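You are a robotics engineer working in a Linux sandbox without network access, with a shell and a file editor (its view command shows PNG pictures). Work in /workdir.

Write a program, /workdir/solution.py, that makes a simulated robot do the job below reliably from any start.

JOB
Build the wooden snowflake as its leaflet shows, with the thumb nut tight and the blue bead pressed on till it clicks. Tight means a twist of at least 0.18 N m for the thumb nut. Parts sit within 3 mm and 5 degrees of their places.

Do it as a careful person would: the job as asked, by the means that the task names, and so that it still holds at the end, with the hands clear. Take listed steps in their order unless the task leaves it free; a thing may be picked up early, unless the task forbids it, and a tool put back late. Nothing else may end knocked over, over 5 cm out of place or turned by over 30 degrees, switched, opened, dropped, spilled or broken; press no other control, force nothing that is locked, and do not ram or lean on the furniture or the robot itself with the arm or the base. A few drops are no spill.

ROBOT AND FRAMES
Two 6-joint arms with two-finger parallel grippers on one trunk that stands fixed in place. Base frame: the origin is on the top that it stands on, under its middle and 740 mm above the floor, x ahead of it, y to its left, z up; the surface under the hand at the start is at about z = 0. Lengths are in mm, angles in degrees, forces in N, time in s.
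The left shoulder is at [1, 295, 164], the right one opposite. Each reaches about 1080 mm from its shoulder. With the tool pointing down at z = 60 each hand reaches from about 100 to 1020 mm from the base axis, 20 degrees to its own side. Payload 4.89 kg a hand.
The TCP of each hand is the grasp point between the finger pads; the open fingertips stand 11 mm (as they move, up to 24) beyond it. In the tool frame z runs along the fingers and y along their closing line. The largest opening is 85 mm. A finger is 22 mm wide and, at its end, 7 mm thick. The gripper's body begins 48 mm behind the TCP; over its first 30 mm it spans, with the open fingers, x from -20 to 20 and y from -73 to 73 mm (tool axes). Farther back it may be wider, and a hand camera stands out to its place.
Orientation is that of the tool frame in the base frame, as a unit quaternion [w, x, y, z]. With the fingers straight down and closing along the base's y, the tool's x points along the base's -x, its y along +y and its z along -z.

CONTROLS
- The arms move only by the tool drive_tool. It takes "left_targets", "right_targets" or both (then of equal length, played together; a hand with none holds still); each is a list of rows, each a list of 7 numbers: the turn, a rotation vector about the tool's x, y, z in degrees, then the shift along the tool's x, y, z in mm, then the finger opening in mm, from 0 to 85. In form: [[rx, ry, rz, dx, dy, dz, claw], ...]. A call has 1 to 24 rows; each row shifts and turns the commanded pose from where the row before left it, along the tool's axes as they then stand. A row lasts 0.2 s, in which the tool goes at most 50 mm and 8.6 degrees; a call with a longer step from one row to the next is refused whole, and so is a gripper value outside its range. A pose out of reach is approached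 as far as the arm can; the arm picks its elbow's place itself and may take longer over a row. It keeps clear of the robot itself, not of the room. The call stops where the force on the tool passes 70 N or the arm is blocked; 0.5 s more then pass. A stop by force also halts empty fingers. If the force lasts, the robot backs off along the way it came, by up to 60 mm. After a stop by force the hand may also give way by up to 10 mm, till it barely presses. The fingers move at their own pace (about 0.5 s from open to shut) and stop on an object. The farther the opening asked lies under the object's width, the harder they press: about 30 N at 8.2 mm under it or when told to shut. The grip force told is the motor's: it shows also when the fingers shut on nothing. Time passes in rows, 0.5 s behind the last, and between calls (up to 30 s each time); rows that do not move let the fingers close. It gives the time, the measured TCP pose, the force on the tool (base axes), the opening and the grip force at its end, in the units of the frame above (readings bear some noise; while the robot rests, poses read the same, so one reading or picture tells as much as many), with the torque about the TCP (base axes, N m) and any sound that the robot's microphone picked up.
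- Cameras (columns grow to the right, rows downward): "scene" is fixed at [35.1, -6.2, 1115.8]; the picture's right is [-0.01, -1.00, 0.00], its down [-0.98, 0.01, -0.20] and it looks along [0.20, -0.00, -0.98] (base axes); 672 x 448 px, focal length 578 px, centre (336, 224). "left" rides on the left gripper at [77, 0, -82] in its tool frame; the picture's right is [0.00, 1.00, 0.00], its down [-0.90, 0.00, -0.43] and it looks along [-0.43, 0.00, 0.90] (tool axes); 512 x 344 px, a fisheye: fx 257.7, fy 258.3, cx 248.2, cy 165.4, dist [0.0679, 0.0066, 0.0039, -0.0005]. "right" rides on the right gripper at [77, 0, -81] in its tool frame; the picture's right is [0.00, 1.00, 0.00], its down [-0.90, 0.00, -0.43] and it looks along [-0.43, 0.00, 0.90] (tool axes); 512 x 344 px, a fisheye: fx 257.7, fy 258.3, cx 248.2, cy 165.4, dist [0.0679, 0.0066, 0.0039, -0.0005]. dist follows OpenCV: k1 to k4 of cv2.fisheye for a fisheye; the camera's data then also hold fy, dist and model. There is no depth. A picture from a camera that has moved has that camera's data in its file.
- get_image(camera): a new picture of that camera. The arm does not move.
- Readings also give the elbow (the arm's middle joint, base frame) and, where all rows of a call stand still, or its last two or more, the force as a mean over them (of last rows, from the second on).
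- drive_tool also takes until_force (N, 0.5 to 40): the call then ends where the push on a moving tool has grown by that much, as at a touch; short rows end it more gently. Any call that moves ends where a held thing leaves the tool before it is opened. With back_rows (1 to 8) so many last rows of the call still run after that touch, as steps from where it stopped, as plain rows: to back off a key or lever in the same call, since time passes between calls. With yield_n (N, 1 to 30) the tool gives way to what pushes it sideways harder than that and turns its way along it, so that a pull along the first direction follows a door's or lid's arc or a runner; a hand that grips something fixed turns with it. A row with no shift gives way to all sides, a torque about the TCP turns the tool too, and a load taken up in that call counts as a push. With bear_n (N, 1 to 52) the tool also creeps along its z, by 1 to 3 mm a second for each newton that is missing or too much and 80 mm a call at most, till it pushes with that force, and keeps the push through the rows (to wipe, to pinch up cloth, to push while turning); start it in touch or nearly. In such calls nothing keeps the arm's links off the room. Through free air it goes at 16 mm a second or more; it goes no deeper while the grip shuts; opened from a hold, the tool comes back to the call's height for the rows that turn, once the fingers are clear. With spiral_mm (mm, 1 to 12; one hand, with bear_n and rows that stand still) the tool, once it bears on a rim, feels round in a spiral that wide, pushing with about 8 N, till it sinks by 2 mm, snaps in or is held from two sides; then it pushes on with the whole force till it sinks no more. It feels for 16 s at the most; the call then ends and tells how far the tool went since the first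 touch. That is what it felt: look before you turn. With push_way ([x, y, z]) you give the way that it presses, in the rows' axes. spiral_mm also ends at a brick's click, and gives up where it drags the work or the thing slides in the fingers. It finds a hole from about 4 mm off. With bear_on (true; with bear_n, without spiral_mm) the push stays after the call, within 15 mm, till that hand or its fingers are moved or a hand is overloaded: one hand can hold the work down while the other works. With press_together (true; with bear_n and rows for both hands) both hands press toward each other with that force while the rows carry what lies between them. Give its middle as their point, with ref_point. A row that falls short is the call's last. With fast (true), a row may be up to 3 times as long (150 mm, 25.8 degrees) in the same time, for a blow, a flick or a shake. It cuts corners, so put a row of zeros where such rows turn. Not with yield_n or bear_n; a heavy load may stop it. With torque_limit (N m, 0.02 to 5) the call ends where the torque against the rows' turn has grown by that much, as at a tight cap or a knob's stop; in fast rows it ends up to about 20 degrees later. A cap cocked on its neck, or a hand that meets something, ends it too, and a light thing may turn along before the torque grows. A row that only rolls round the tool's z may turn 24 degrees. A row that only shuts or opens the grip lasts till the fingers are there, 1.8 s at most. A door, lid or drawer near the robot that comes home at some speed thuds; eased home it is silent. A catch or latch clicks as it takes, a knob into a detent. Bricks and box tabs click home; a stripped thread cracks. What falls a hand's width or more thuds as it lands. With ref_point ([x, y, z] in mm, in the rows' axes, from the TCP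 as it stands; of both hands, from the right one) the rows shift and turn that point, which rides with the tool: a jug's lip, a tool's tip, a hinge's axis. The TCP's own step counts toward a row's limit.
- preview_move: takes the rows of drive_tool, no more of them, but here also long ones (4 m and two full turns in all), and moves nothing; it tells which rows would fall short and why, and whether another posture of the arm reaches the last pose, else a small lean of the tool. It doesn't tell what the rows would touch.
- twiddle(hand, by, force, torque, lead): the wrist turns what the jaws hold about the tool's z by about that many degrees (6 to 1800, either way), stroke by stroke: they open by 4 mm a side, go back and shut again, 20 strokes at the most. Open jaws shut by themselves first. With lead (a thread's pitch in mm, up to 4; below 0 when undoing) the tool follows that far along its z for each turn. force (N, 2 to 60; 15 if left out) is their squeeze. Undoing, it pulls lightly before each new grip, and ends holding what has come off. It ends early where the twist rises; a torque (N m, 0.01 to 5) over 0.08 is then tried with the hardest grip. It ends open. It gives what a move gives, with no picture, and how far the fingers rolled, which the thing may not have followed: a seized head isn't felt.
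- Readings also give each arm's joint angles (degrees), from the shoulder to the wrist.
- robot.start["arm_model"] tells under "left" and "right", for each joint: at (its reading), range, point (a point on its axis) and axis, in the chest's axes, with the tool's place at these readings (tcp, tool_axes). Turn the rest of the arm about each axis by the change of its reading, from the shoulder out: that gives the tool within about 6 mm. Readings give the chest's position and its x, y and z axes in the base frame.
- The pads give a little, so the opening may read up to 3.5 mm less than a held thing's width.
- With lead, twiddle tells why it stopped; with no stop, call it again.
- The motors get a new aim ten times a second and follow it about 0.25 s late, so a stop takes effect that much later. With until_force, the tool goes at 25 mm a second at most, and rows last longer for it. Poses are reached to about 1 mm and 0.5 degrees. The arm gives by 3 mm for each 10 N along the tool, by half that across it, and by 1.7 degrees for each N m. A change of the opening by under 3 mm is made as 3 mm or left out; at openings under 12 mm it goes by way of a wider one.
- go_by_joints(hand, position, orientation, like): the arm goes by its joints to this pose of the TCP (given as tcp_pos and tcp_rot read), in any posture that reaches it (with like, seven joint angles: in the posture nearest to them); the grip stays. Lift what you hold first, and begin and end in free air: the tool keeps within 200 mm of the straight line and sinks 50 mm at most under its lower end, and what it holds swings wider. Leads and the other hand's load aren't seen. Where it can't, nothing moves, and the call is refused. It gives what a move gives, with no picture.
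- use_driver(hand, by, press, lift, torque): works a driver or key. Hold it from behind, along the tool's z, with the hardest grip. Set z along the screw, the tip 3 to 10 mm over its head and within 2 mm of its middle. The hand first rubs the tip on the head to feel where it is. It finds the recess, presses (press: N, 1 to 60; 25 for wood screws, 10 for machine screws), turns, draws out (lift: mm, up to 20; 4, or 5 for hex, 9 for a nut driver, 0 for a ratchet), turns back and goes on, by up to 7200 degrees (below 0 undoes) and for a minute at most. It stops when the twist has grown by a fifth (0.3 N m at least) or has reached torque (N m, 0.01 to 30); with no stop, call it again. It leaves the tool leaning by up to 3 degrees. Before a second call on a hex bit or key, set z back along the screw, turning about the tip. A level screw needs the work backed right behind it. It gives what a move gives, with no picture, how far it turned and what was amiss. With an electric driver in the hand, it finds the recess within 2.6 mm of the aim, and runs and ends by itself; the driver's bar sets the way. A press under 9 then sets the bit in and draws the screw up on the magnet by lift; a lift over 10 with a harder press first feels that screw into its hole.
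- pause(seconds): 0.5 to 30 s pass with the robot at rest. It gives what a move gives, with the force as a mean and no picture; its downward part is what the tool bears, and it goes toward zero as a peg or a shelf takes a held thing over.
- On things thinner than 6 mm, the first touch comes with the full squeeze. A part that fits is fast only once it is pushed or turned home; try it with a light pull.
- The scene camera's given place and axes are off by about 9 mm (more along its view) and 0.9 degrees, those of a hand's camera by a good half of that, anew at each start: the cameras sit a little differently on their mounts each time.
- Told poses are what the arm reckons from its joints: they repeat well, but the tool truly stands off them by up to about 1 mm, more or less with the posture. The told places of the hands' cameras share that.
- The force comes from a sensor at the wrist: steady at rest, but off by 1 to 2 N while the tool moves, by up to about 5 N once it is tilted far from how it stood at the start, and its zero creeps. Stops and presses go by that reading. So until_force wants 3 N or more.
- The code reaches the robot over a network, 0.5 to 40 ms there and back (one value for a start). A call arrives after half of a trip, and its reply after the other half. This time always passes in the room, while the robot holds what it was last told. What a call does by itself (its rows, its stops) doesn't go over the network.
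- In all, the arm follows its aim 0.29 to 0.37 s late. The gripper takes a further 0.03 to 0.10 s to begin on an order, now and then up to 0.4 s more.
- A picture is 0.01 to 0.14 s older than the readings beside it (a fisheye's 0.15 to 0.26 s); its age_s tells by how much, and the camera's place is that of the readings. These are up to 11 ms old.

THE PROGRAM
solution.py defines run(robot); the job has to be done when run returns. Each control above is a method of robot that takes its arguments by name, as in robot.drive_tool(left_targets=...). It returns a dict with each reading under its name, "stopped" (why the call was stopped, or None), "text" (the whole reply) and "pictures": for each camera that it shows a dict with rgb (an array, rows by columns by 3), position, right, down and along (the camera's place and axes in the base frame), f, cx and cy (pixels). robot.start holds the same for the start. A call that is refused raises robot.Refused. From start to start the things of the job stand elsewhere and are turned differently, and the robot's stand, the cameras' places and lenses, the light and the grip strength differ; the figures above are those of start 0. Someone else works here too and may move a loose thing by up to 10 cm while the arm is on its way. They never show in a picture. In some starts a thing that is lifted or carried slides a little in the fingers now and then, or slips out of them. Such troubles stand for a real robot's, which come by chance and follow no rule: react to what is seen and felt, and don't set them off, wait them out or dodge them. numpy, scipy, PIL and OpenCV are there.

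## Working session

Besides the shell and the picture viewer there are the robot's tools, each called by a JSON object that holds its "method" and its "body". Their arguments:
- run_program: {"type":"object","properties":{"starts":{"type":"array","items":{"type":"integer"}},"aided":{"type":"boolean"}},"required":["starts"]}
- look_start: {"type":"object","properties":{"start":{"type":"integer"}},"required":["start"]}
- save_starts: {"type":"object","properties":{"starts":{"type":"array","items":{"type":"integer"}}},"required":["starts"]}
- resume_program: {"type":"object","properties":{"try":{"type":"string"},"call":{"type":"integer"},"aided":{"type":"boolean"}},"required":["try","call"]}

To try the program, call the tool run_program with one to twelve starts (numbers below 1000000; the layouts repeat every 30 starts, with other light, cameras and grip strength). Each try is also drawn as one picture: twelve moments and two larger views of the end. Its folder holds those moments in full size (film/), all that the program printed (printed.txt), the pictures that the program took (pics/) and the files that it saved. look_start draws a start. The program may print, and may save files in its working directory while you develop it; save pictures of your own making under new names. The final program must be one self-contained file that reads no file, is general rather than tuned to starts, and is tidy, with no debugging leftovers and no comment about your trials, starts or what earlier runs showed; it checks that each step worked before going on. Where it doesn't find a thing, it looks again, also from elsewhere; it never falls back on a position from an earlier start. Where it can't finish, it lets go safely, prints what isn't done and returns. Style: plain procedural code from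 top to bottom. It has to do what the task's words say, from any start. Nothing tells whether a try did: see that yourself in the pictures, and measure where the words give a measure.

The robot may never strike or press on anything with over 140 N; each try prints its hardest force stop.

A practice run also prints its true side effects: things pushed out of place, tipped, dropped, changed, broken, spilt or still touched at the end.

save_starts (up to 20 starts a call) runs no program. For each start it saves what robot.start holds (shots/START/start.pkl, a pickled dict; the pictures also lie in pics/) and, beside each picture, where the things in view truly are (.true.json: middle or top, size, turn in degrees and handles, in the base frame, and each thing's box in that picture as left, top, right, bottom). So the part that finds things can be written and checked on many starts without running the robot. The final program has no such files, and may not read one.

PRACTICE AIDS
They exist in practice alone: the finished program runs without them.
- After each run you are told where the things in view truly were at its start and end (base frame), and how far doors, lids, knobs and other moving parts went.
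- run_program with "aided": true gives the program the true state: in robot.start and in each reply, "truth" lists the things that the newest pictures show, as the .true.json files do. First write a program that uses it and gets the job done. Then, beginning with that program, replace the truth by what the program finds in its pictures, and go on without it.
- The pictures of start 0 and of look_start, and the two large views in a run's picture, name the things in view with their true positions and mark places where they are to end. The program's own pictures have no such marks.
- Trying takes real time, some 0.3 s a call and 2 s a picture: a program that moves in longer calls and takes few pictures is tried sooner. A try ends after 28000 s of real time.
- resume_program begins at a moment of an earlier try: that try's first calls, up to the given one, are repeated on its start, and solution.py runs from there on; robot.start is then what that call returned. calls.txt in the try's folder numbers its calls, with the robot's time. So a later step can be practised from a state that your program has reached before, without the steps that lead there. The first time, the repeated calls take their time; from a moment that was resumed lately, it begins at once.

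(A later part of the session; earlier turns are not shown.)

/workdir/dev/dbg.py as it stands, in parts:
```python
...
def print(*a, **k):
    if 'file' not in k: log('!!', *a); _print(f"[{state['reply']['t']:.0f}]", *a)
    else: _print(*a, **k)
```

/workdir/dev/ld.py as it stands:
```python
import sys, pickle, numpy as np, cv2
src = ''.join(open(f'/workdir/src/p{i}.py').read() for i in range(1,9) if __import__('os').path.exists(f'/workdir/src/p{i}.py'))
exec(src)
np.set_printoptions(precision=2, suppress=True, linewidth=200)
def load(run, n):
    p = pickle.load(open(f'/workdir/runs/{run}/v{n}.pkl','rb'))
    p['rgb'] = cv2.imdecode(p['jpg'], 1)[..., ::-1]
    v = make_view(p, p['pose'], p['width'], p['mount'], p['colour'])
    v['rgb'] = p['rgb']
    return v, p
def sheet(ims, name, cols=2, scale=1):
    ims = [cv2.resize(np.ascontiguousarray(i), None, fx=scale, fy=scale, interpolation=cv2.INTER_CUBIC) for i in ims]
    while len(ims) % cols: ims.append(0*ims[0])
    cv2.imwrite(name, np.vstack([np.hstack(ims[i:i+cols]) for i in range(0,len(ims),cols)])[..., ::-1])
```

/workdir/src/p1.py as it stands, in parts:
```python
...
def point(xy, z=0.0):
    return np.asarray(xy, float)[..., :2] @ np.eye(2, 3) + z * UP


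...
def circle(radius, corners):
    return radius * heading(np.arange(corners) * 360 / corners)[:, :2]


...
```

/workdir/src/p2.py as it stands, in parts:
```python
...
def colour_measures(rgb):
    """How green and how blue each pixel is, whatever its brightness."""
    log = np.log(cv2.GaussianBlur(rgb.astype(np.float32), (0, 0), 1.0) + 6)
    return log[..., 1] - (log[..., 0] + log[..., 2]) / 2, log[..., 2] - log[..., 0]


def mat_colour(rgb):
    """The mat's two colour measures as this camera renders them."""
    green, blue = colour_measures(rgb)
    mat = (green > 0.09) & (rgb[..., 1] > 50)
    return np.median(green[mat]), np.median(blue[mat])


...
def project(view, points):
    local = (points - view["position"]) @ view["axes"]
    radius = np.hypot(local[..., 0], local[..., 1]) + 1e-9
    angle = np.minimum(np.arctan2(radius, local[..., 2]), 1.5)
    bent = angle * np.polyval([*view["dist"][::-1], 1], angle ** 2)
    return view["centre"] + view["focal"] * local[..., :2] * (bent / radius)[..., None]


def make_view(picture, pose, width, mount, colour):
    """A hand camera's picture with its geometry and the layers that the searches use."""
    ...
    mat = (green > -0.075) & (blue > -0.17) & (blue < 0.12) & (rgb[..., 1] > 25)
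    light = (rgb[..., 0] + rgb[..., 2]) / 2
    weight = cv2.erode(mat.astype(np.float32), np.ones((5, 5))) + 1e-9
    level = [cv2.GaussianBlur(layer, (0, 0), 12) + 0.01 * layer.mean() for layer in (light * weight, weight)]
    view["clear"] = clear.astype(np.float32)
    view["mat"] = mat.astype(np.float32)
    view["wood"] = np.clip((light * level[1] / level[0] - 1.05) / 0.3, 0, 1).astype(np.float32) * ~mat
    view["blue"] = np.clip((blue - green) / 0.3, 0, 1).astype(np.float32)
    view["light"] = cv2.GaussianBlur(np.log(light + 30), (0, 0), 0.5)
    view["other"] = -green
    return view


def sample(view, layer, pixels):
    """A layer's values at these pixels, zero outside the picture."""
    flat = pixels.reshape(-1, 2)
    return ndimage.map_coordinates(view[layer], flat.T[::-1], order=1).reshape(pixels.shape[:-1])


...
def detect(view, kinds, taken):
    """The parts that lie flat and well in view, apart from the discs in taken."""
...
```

View /workdir/pics/a.png

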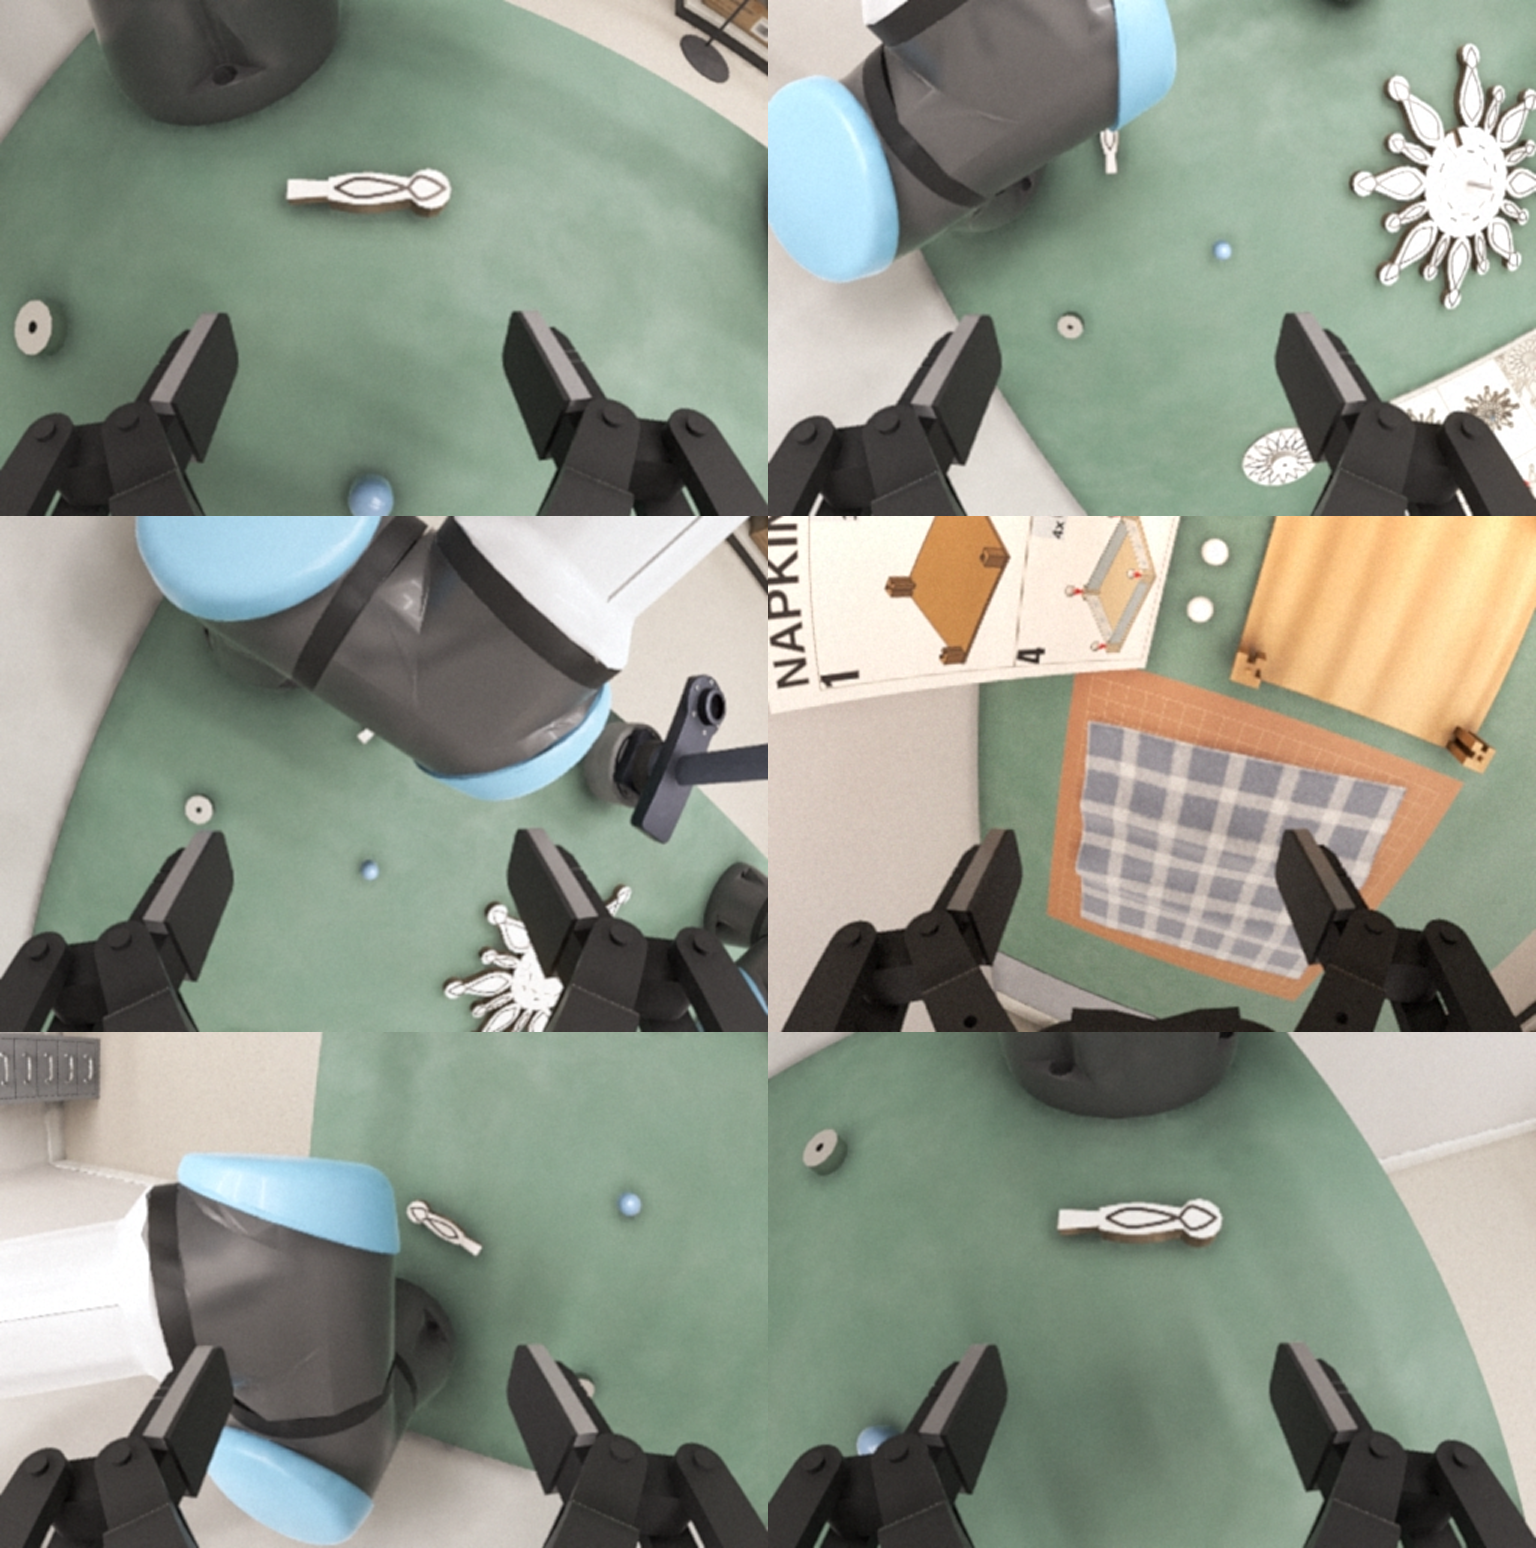

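```bash
cd /workdir && cat dev/v1.py dev/fake.py; cat dev/e8.py | head -80; ls dev runs shots | head -100
```

```text
import sys,glob,json,pickle,time
exec(open('/workdir/src/p1.py').read()+open('/workdir/src/p2.py').read())
np.set_printoptions(precision=2,suppress=True,linewidth=170)
def qR(q): return Rotation.from_quat(np.roll(q,-1)).as_matrix()
COL={'hub':(255,0,0),'long':(0,0,255),'short':(0,160,255),'cover':(255,0,255),'nut':(0,255,255),'bead':(255,255,0)}
ims=[]; FP=[]; n=0; miss=[]; errs=[]; t0=time.time(); other=[]
for i in range(30):
    s=pickle.load(open(f'/workdir/shots/{i}/start.pkl','rb'))
    T={}
    for f in glob.glob(f'/workdir/shots/{i}/pics/*.true.json'):
        j=json.load(open(f)); j=j if isinstance(j,list) else j.get('things',j)
        for t in j: T[tuple(t['centre'])]=t
    for h in ('left','right'):
        pic=s['pictures'][h]
        v=make_view(pic,(np.array(s[h+'_tcp_pos']),qR(s[h+'_tcp_rot'])),85,np.zeros(6),mat_colour(pic['rgb']))
        th=detect(v,list(OUTLINE),np.zeros((0,3)))
        im=pic['rgb'][...,::-1].copy()
        for t in th:
            uv=project(v,np.c_[laid(OUTLINE[t['kind']],t['pose']),np.full(len(OUTLINE[t['kind']]),12)])
            cv2.polylines(im,[uv.round().astype(np.int32)],True,COL[t['kind']],2)
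            m=[x for x in T.values() if apart(x['centre'],t['pose'])<20 and t['kind'] in x['name']]
            if m: errs.append([apart(m[0]['centre'],t['pose']),abs(wrap(m[0]['yaw']-t['pose'][2],SYMMETRY[t['kind']])),t['fitting']])
            else: other.append((i,h,t['kind'],t['pose'].round().tolist(),round(t['fitting'],2)))
        for x in T.values():
            k=[k for k in OUTLINE if k in x['name']][0]
            P=np.c_[laid(OUTLINE[k],[*x['centre'][:2],x['yaw']]),np.full(len(OUTLINE[k]),12)]
            ring=project(v,np.c_[laid(OUTLINE[k]*[1.25,2.5],[*x['centre'][:2],x['yaw']]),np.full(len(OUTLINE[k]),0)])
            d=np.linalg.norm(x['centre']-v['position'])
            if sample(v,'clear',project(v,P)).min()>0.9 and sample(v,'mat',ring).mean()>0.6 and d<520 and not any(apart(x['centre'],t['pose'])<20 for t in th): miss.append((i,h,k,round(d)))
        ims.append(im[:260])
errs=np.array(errs); print(time.time()-t0,len(errs),np.percentile(errs,[5,50,95,100],axis=0),(errs[:,1]>20).sum()); print(len(miss),miss)
pickle.dump(other,open('/tmp/other.pkl','wb'))
import collections; print(collections.Counter(o[2] for o in other))
for k in range(2): cv2.imwrite(f'/tmp/m{k}.png',cv2.resize(np.vstack([np.hstack(ims[i:i+5]) for i in range(30*k,30*k+30,5)]),None,fx=0.7,fy=0.7,interpolation=cv2.INTER_AREA))
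import sys,pickle,time,os
os.makedirs('/tmp/w',exist_ok=True); os.chdir('/tmp/w')
exec(open('/workdir/solution.py').read())
class R: pass
src=open('/workdir/dev/r2.py').read()
for i in map(int,sys.argv[1:]):
    r=R(); r.start=pickle.load(open(f'/workdir/shots/{i}/start.pkl','rb')); t=time.time(); begin(r)
    for h in HANDS:
        P=state['aim'][h]; c=as_config(h,P); Q=as_poses(h,c); assert np.abs(Q[1]-P[1]).max()<1e-6
        P=(P[0],tool_down(33,25,70)); Q=as_poses(h,as_config(h,P)); assert np.abs(Q[1]-P[1]).max()<1e-6
        _print(h,plan(h,state['parking'][h],85).round().tolist())
    t1=time.time(); h,p=next_viewpoint(); t2=time.time(); _print(i,h,p[0],len(plan(h,p,85)),t1-t,t2-t1,time.time()-t2)
    if things('hub'):
        t=time.time(); s=choose_site(); _print(s,time.time()-t)
        t=time.time(); g=best_grips(things('short')[0],HANDS,False); _print(len(g),time.time()-t)
        t=time.time(); g=spare_places(things('short')[0],HANDS,s); _print(len(g),g[0],time.time()-t)
def hubyaw():
    t=S['robot'].get_image(camera='left')['truth']
    return [(x['centre'],x['yaw']) for x in t if 'hub' in x['name']]
def yawof(h):
    R=pose(h)[1]; return np.degrees(np.arctan2(-R[1,0],-R[0,0]))
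def run(robot):
    init(robot); h='left'; Z=UP; hub=np.array([203.8,95.3,0])
    drive(h,[[0,0,0,0,0,0,37]]*2)
    drive(h,[[0,0,-21,0,0,0,37]]*8); print(S['r']['left_joint angles'][-1],hubyaw())
    for k in range(10):
        dz=pose(h)[0][2]-(61 if k<2 else 57.5)
        drive(h,[[0,0,0,0,0,dz,37]]+[[0,0,0,0,0,0,18]]*2,'regrip')
        for i in range(3):
            drive(h,[[0,0,20,0,0,0,18]]*5,'bear',torque_limit=0.22,bear_n=20)
            if S['r']['stopped']: break
        print(S['r']['left_joint angles'][-1],hubyaw())
        snap(h,f'n{k}'); show(h,'rest')
        if S['r']['stopped'] or i<2: break
        drive(h,[[0,0,0,0,0,-4,18]]+[[0,0,0,0,0,0,37]]*2); drive(h,[[0,0,-20,0,0,0,37]]*15)
dev:
base.py
c1.py
dbg.py
e1.py
e2.py
e3.py
e4.py
e5.py
e6.py
e7.py
e8.py
fake.py
kin0.py
ld.py
lib0.py
mont.py
r1.py
r2.py
t1.py
t2.py
t3.py
t4.py
t5.py
t6.py
t7.py
t8.py
v1.py
v2.py
vis0.py

runs:
003_start2
004_start0
005_start0
006_start0
007_start0
008_start0
009_start0
010_start0
011_start0
012_start0
012_start2

shots:
0
1
10
11
12
13
14
15
16
17
18
19
2
20
21
22
23
24
25
26
27
28
29
3
4
5
6
7
8
9
```

```bash
cd /workdir && python dev/v1.py && sed -i 's|view\["light"\] = cv2.GaussianBlur(np.log(light + 30), (0, 0), 0.5)|view["light"] = cv2.GaussianBlur(np.log(np.maximum(1.3 * rgb[..., 2] - 0.3 * rgb[..., 0], 0) + 30), (0, 0), 0.5)|' src/p2.py && python dev/v1.py; cat > dev/t3.py <<'EOF'
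exec(open('/workdir/dev/ld.py').read())
import glob
def stats(v,rgb,t,tag):
    g,b=colour_measures(rgb); px=project(v,point(t['pose'],9)+np.vstack([point(circle(r,8)) for r in (2,4,6)]))
    v['g'],v['b']=g,b
    c=mat_colour(rgb)
    return tag,round(float(np.median(sample(v,'b',px))-c[1]),2),round(float(np.median(sample(v,'g',px))-c[0]),2),round(float(np.median(sample(v,'blue',px))),2)
out=[]
for n in (77,78,85,86,90,92):
    v,p=load('012_start0',n)
    for t in detect(v,['bead'],np.zeros((0,3))): print(stats(v,p['rgb'],t,n),t['pose'], p['colour'])
def qR(q): return Rotation.from_quat(np.roll(q,-1)).as_matrix()
for i in range(30):
    s=pickle.load(open(f'/workdir/shots/{i}/start.pkl','rb'))
    for h in ('left','right'):
        pic=s['pictures'][h]
        v=make_view(pic,(np.array(s[h+'_tcp_pos']),qR(s[h+'_tcp_rot'])),85,np.zeros(6),mat_colour(pic['rgb']))
        for t in detect(v,['bead'],np.zeros((0,3))): out.append(stats(v,pic['rgb'],t,(i,h)))
print(out)
EOF
python dev/t3.py
```

```text
68.24681901931763 302 [[ 1.64  0.04  0.92]
 [ 6.73  0.36  0.98]
 [15.75  0.89  1.  ]
 [19.92  1.56  1.  ]] 0
0 []
Counter({'cover': 45, 'bead': 39, 'nut': 33, 'short': 22})
67.60939455032349 302 [[ 1.63  0.03  0.91]
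 [ 6.76  0.37  0.98]
 [15.82  0.88  1.  ]
 [19.85  1.54  1.  ]] 0
0 []
Counter({'cover': 45, 'bead': 39, 'nut': 33, 'short': 22})
(77, 0.18, -0.11, 0.99) [ 244.84 -219.44    0.  ] (np.float32(0.13799644), np.float32(0.011538506))
(78, 0.2, -0.11, 1.0) [ 245.02 -219.2     0.  ] (np.float32(0.13799644), np.float32(0.011538506))
(85, 0.05, -0.12, 0.63) [508.6  877.57   0.  ] (np.float32(0.14195609), np.float32(-0.05259466))
(85, 0.05, -0.12, 0.63) [509.16 930.7    0.  ] (np.float32(0.14195609), np.float32(-0.05259466))
(86, 0.04, -0.1, 0.64) [508.85 929.51   0.  ] (np.float32(0.14195609), np.float32(-0.05259466))
(90, 0.05, -0.11, 0.64) [509.02 876.85   0.  ] (np.float32(0.14195609), np.float32(-0.05259466))
(90, 0.05, -0.11, 0.63) [509.15 930.23   0.  ] (np.float32(0.14195609), np.float32(-0.05259466))
(92, 0.2, -0.13, 1.0) [ 245.25 -219.23    0.  ] (np.float32(0.13799644), np.float32(0.011538506))
[((0, 'right'), 0.21, -0.13, 1.0), ((1, 'left'), 0.21, -0.12, 1.0), ((1, 'right'), 0.24, -0.12, 1.0), ((2, 'left'), 0.21, -0.13, 1.0), ((2, 'right'), 0.22, -0.13, 1.0), ((3, 'left'), 0.25, -0.14, 1.0), ((3, 'right'), 0.24, -0.13, 1.0), ((5, 'right'), 0.23, -0.13, 1.0), ((6, 'left'), 0.23, -0.13, 1.0), ((6, 'right'), 0.25, -0.13, 1.0), ((7, 'left'), 0.22, -0.12, 1.0), ((7, 'right'), 0.22, -0.12, 1.0), ((8, 'left'), 0.26, -0.13, 1.0), ((8, 'right'), 0.22, -0.13, 1.0), ((9, 'left'), 0.22, -0.14, 1.0), ((9, 'right'), 0.25, -0.13, 1.0), ((10, 'right'), 0.22, -0.13, 1.0), ((12, 'left'), 0.21, -0.14, 1.0), ((12, 'right'), 0.24, -0.14, 1.0), ((14, 'left'), 0.26, -0.14, 1.0), ((14, 'right'), 0.24, -0.14, 1.0), ((16, 'right'), 0.25, -0.13, 1.0), ((17, 'left'), 0.25, -0.13, 1.0), ((18, 'right'), 0.26, -0.13, 1.0), ((20, 'right'), 0.25, -0.13, 1.0), ((21, 'right'), 0.2, -0.11, 0.99), ((22,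 'left'), 0.25, -0.13, 1.0), ((22, 'right'), 0.23, -0.13, 1.0), ((23, 'right'), 0.18, -0.13, 0.99), ((24, 'left'), 0.24, -0.13, 1.0), ((25, 'right'), 0.18, -0.11, 0.94), ((26, 'left'), 0.27, -0.14, 1.0), ((26, 'right'), 0.27, -0.13, 1.0), ((27, 'left'), 0.25, -0.14, 1.0), ((27, 'right'), 0.25, -0.13, 1.0), ((28, 'left'), 0.21, -0.13, 1.0), ((28, 'right'), 0.19, -0.12, 0.99), ((29, 'left'), 0.24, -0.13, 1.0), ((29, 'right'), 0.23, -0.13, 1.0)]
```

```bash
cd /workdir && python - <<'EOF'
import glob,json,numpy as np
P=[]
for f in glob.glob('shots/*/pics/*.true.json'):
    j=json.load(open(f)); j=j if isinstance(j,list) else j.get('things',j)
    for t in j: P.append(t['centre'])
P=np.array(P); print(P.min(0),P.max(0), np.linalg.norm(P[:,:2]-[300,0],axis=1).max())
print(json.load(open(glob.glob('shots/0/pics/*scene*.true.json')[0])) if 1 else '')
EOF
```

```text
[  67. -828.    6.] [677. 588.  25.] 841.1230587732094
{'time_s': 0.0, 'things': [{'name': 'snowflake hub', 'centre': [204.0, 95.0, 25.0], 'size': [124.0, 124.0, 50.0], 'yaw': 72.0, 'tilt': 0, 'foot_top_z': [0.0, 50.0], 'box': [244, 226, 309, 291]}, {'name': 'long snowflake arm', 'centre': [285.0, 280.0, 6.0], 'size': [118.0, 36.0, 12.0], 'yaw': 3.0, 'tilt': 0, 'foot_top_z': [0.0, 12.0], 'box': [172, 188, 192, 248]}, {'name': 'short snowflake arm', 'centre': [126.0, -282.0, 6.0], 'size': [75.0, 20.0, 12.0], 'yaw': 117.0, 'tilt': 0, 'foot_top_z': [0.0, 12.0]}, {'name': 'long snowflake arm', 'centre': [378.0, 181.0, 6.0], 'size': [118.0, 36.0, 12.0], 'yaw': 25.0, 'tilt': 0, 'foot_top_z': [0.0, 12.0], 'box': [218, 145, 249, 199]}, {'name': 'short snowflake arm', 'centre': [439.0, -131.0, 6.0], 'size': [75.0, 20.0, 12.0], 'yaw': -92.0, 'tilt': 0, 'foot_top_z': [0.0, 12.0], 'box': [371, 136, 409, 147]}, {'name': 'long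 snowflake arm', 'centre': [306.0, 422.0, 6.0], 'size': [118.0, 36.0, 12.0], 'yaw': -63.0, 'tilt': 0, 'foot_top_z': [0.0, 12.0], 'box': [93, 191, 139, 219]}, {'name': 'short snowflake arm', 'centre': [241.0, -280.0, 6.0], 'size': [75.0, 20.0, 12.0], 'yaw': -22.0, 'tilt': 0, 'foot_top_z': [0.0, 12.0], 'box': [462, 219, 480, 256]}, {'name': 'long snowflake arm', 'centre': [157.0, 316.0, 6.0], 'size': [118.0, 36.0, 12.0], 'yaw': 109.0, 'tilt': 0, 'foot_top_z': [0.0, 12.0], 'box': [153, 271, 191, 293]}, {'name': 'short snowflake arm', 'centre': [339.0, -398.0, 6.0], 'size': [75.0, 20.0, 12.0], 'yaw': 145.0, 'tilt': 0, 'foot_top_z': [0.0, 12.0], 'box': [513, 171, 539, 204]}, {'name': 'long snowflake arm', 'centre': [429.0, 273.0, 6.0], 'size': [118.0, 36.0, 12.0], 'yaw': -7.0, 'tilt': 0, 'foot_top_z': [0.0, 12.0], 'box': [178, 119, 199, 176]}, {'name': 'short snowflake arm', 'centre': [348.0, -84.0, 6.0], 'size': [75.0, 20.0, 12.0], 'yaw': 153.0, 'tilt': 0, 'foot_top_z': [0.0, 12.0], 'box': [357, 167, 378, 202]}, {'name': 'long snowflake arm', 'centre': [432.0, 337.0, 6.0], 'size': [118.0, 36.0, 12.0], 'yaw': 5.0, 'tilt': 0, 'foot_top_z': [0.0, 12.0], 'box': [147, 118, 166, 175]}, {'name': 'short snowflake arm', 'centre': [394.0, 92.0, 6.0], 'size': [75.0, 20.0, 12.0], 'yaw': 179.0, 'tilt': 0, 'foot_top_z': [0.0, 12.0], 'box': [274, 145, 284, 182]}, {'name': 'long snowflake arm', 'centre': [521.0, 399.0, 6.0], 'size': [118.0, 36.0, 12.0], 'yaw': 1.0, 'tilt': 0, 'foot_top_z': [0.0, 12.0], 'box': [118, 77, 138, 133]}, {'name': 'short snowflake arm', 'centre': [312.0, -183.0, 6.0], 'size': [75.0, 20.0, 12.0], 'yaw': 80.0, 'tilt': 0, 'foot_top_z': [0.0, 12.0], 'box': [400, 195, 438, 208]}, {'name': 'long snowflake arm', 'centre': [514.0, 476.0, 6.0], 'size': [118.0, 36.0, 12.0],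 'yaw': 16.0, 'tilt': 0, 'foot_top_z': [0.0, 12.0], 'box': [78, 81, 100, 136]}]}
```

{"method": "look_start", "body": {"start": 0}}

```text
t: 0.0
left_tcp_pos: [560.1, 34.5, 339.5]
left_tcp_rot: [0.001, -0.001, 1.0, -0.001]
left_ft_force: [0.0, 0.0, 0.0]
left_moment: [0.0, 0.0, 0.0]
left_gripper_width: 85.1
left_gripper_force: 0.0
left_joint angles: [25.4, 17.1, 0.0, 71.3, 88.4, 90.0, 25.4]
left_elbow: [170.1, 359.9, 569.9]
right_tcp_pos: [334.0, -337.5, 257.6]
right_tcp_rot: [0.0, 0.0, 1.0, 0.0]
right_ft_force: [0.0, 0.0, 0.0]
right_moment: [0.0, 0.0, 0.0]
right_gripper_width: 85.1
right_gripper_force: 0.0
right_joint angles: [-11.2, -34.2, 0.0, 126.6, 92.4, 90.0, -11.2]
right_elbow: [-173.0, -366.9, 515.1]
chest position: [-0.1, 0.0, 163.9]
chest axes: [[1.0, 0.0004, 0.0], [-0.0004, 1.0, 0.0], [0.0, 0.0, 1.0]]
pictures: runs/013_start0/pics/000_scene.png, runs/013_start0/pics/000_right.png, runs/013_start0/pics/000_left.png
```

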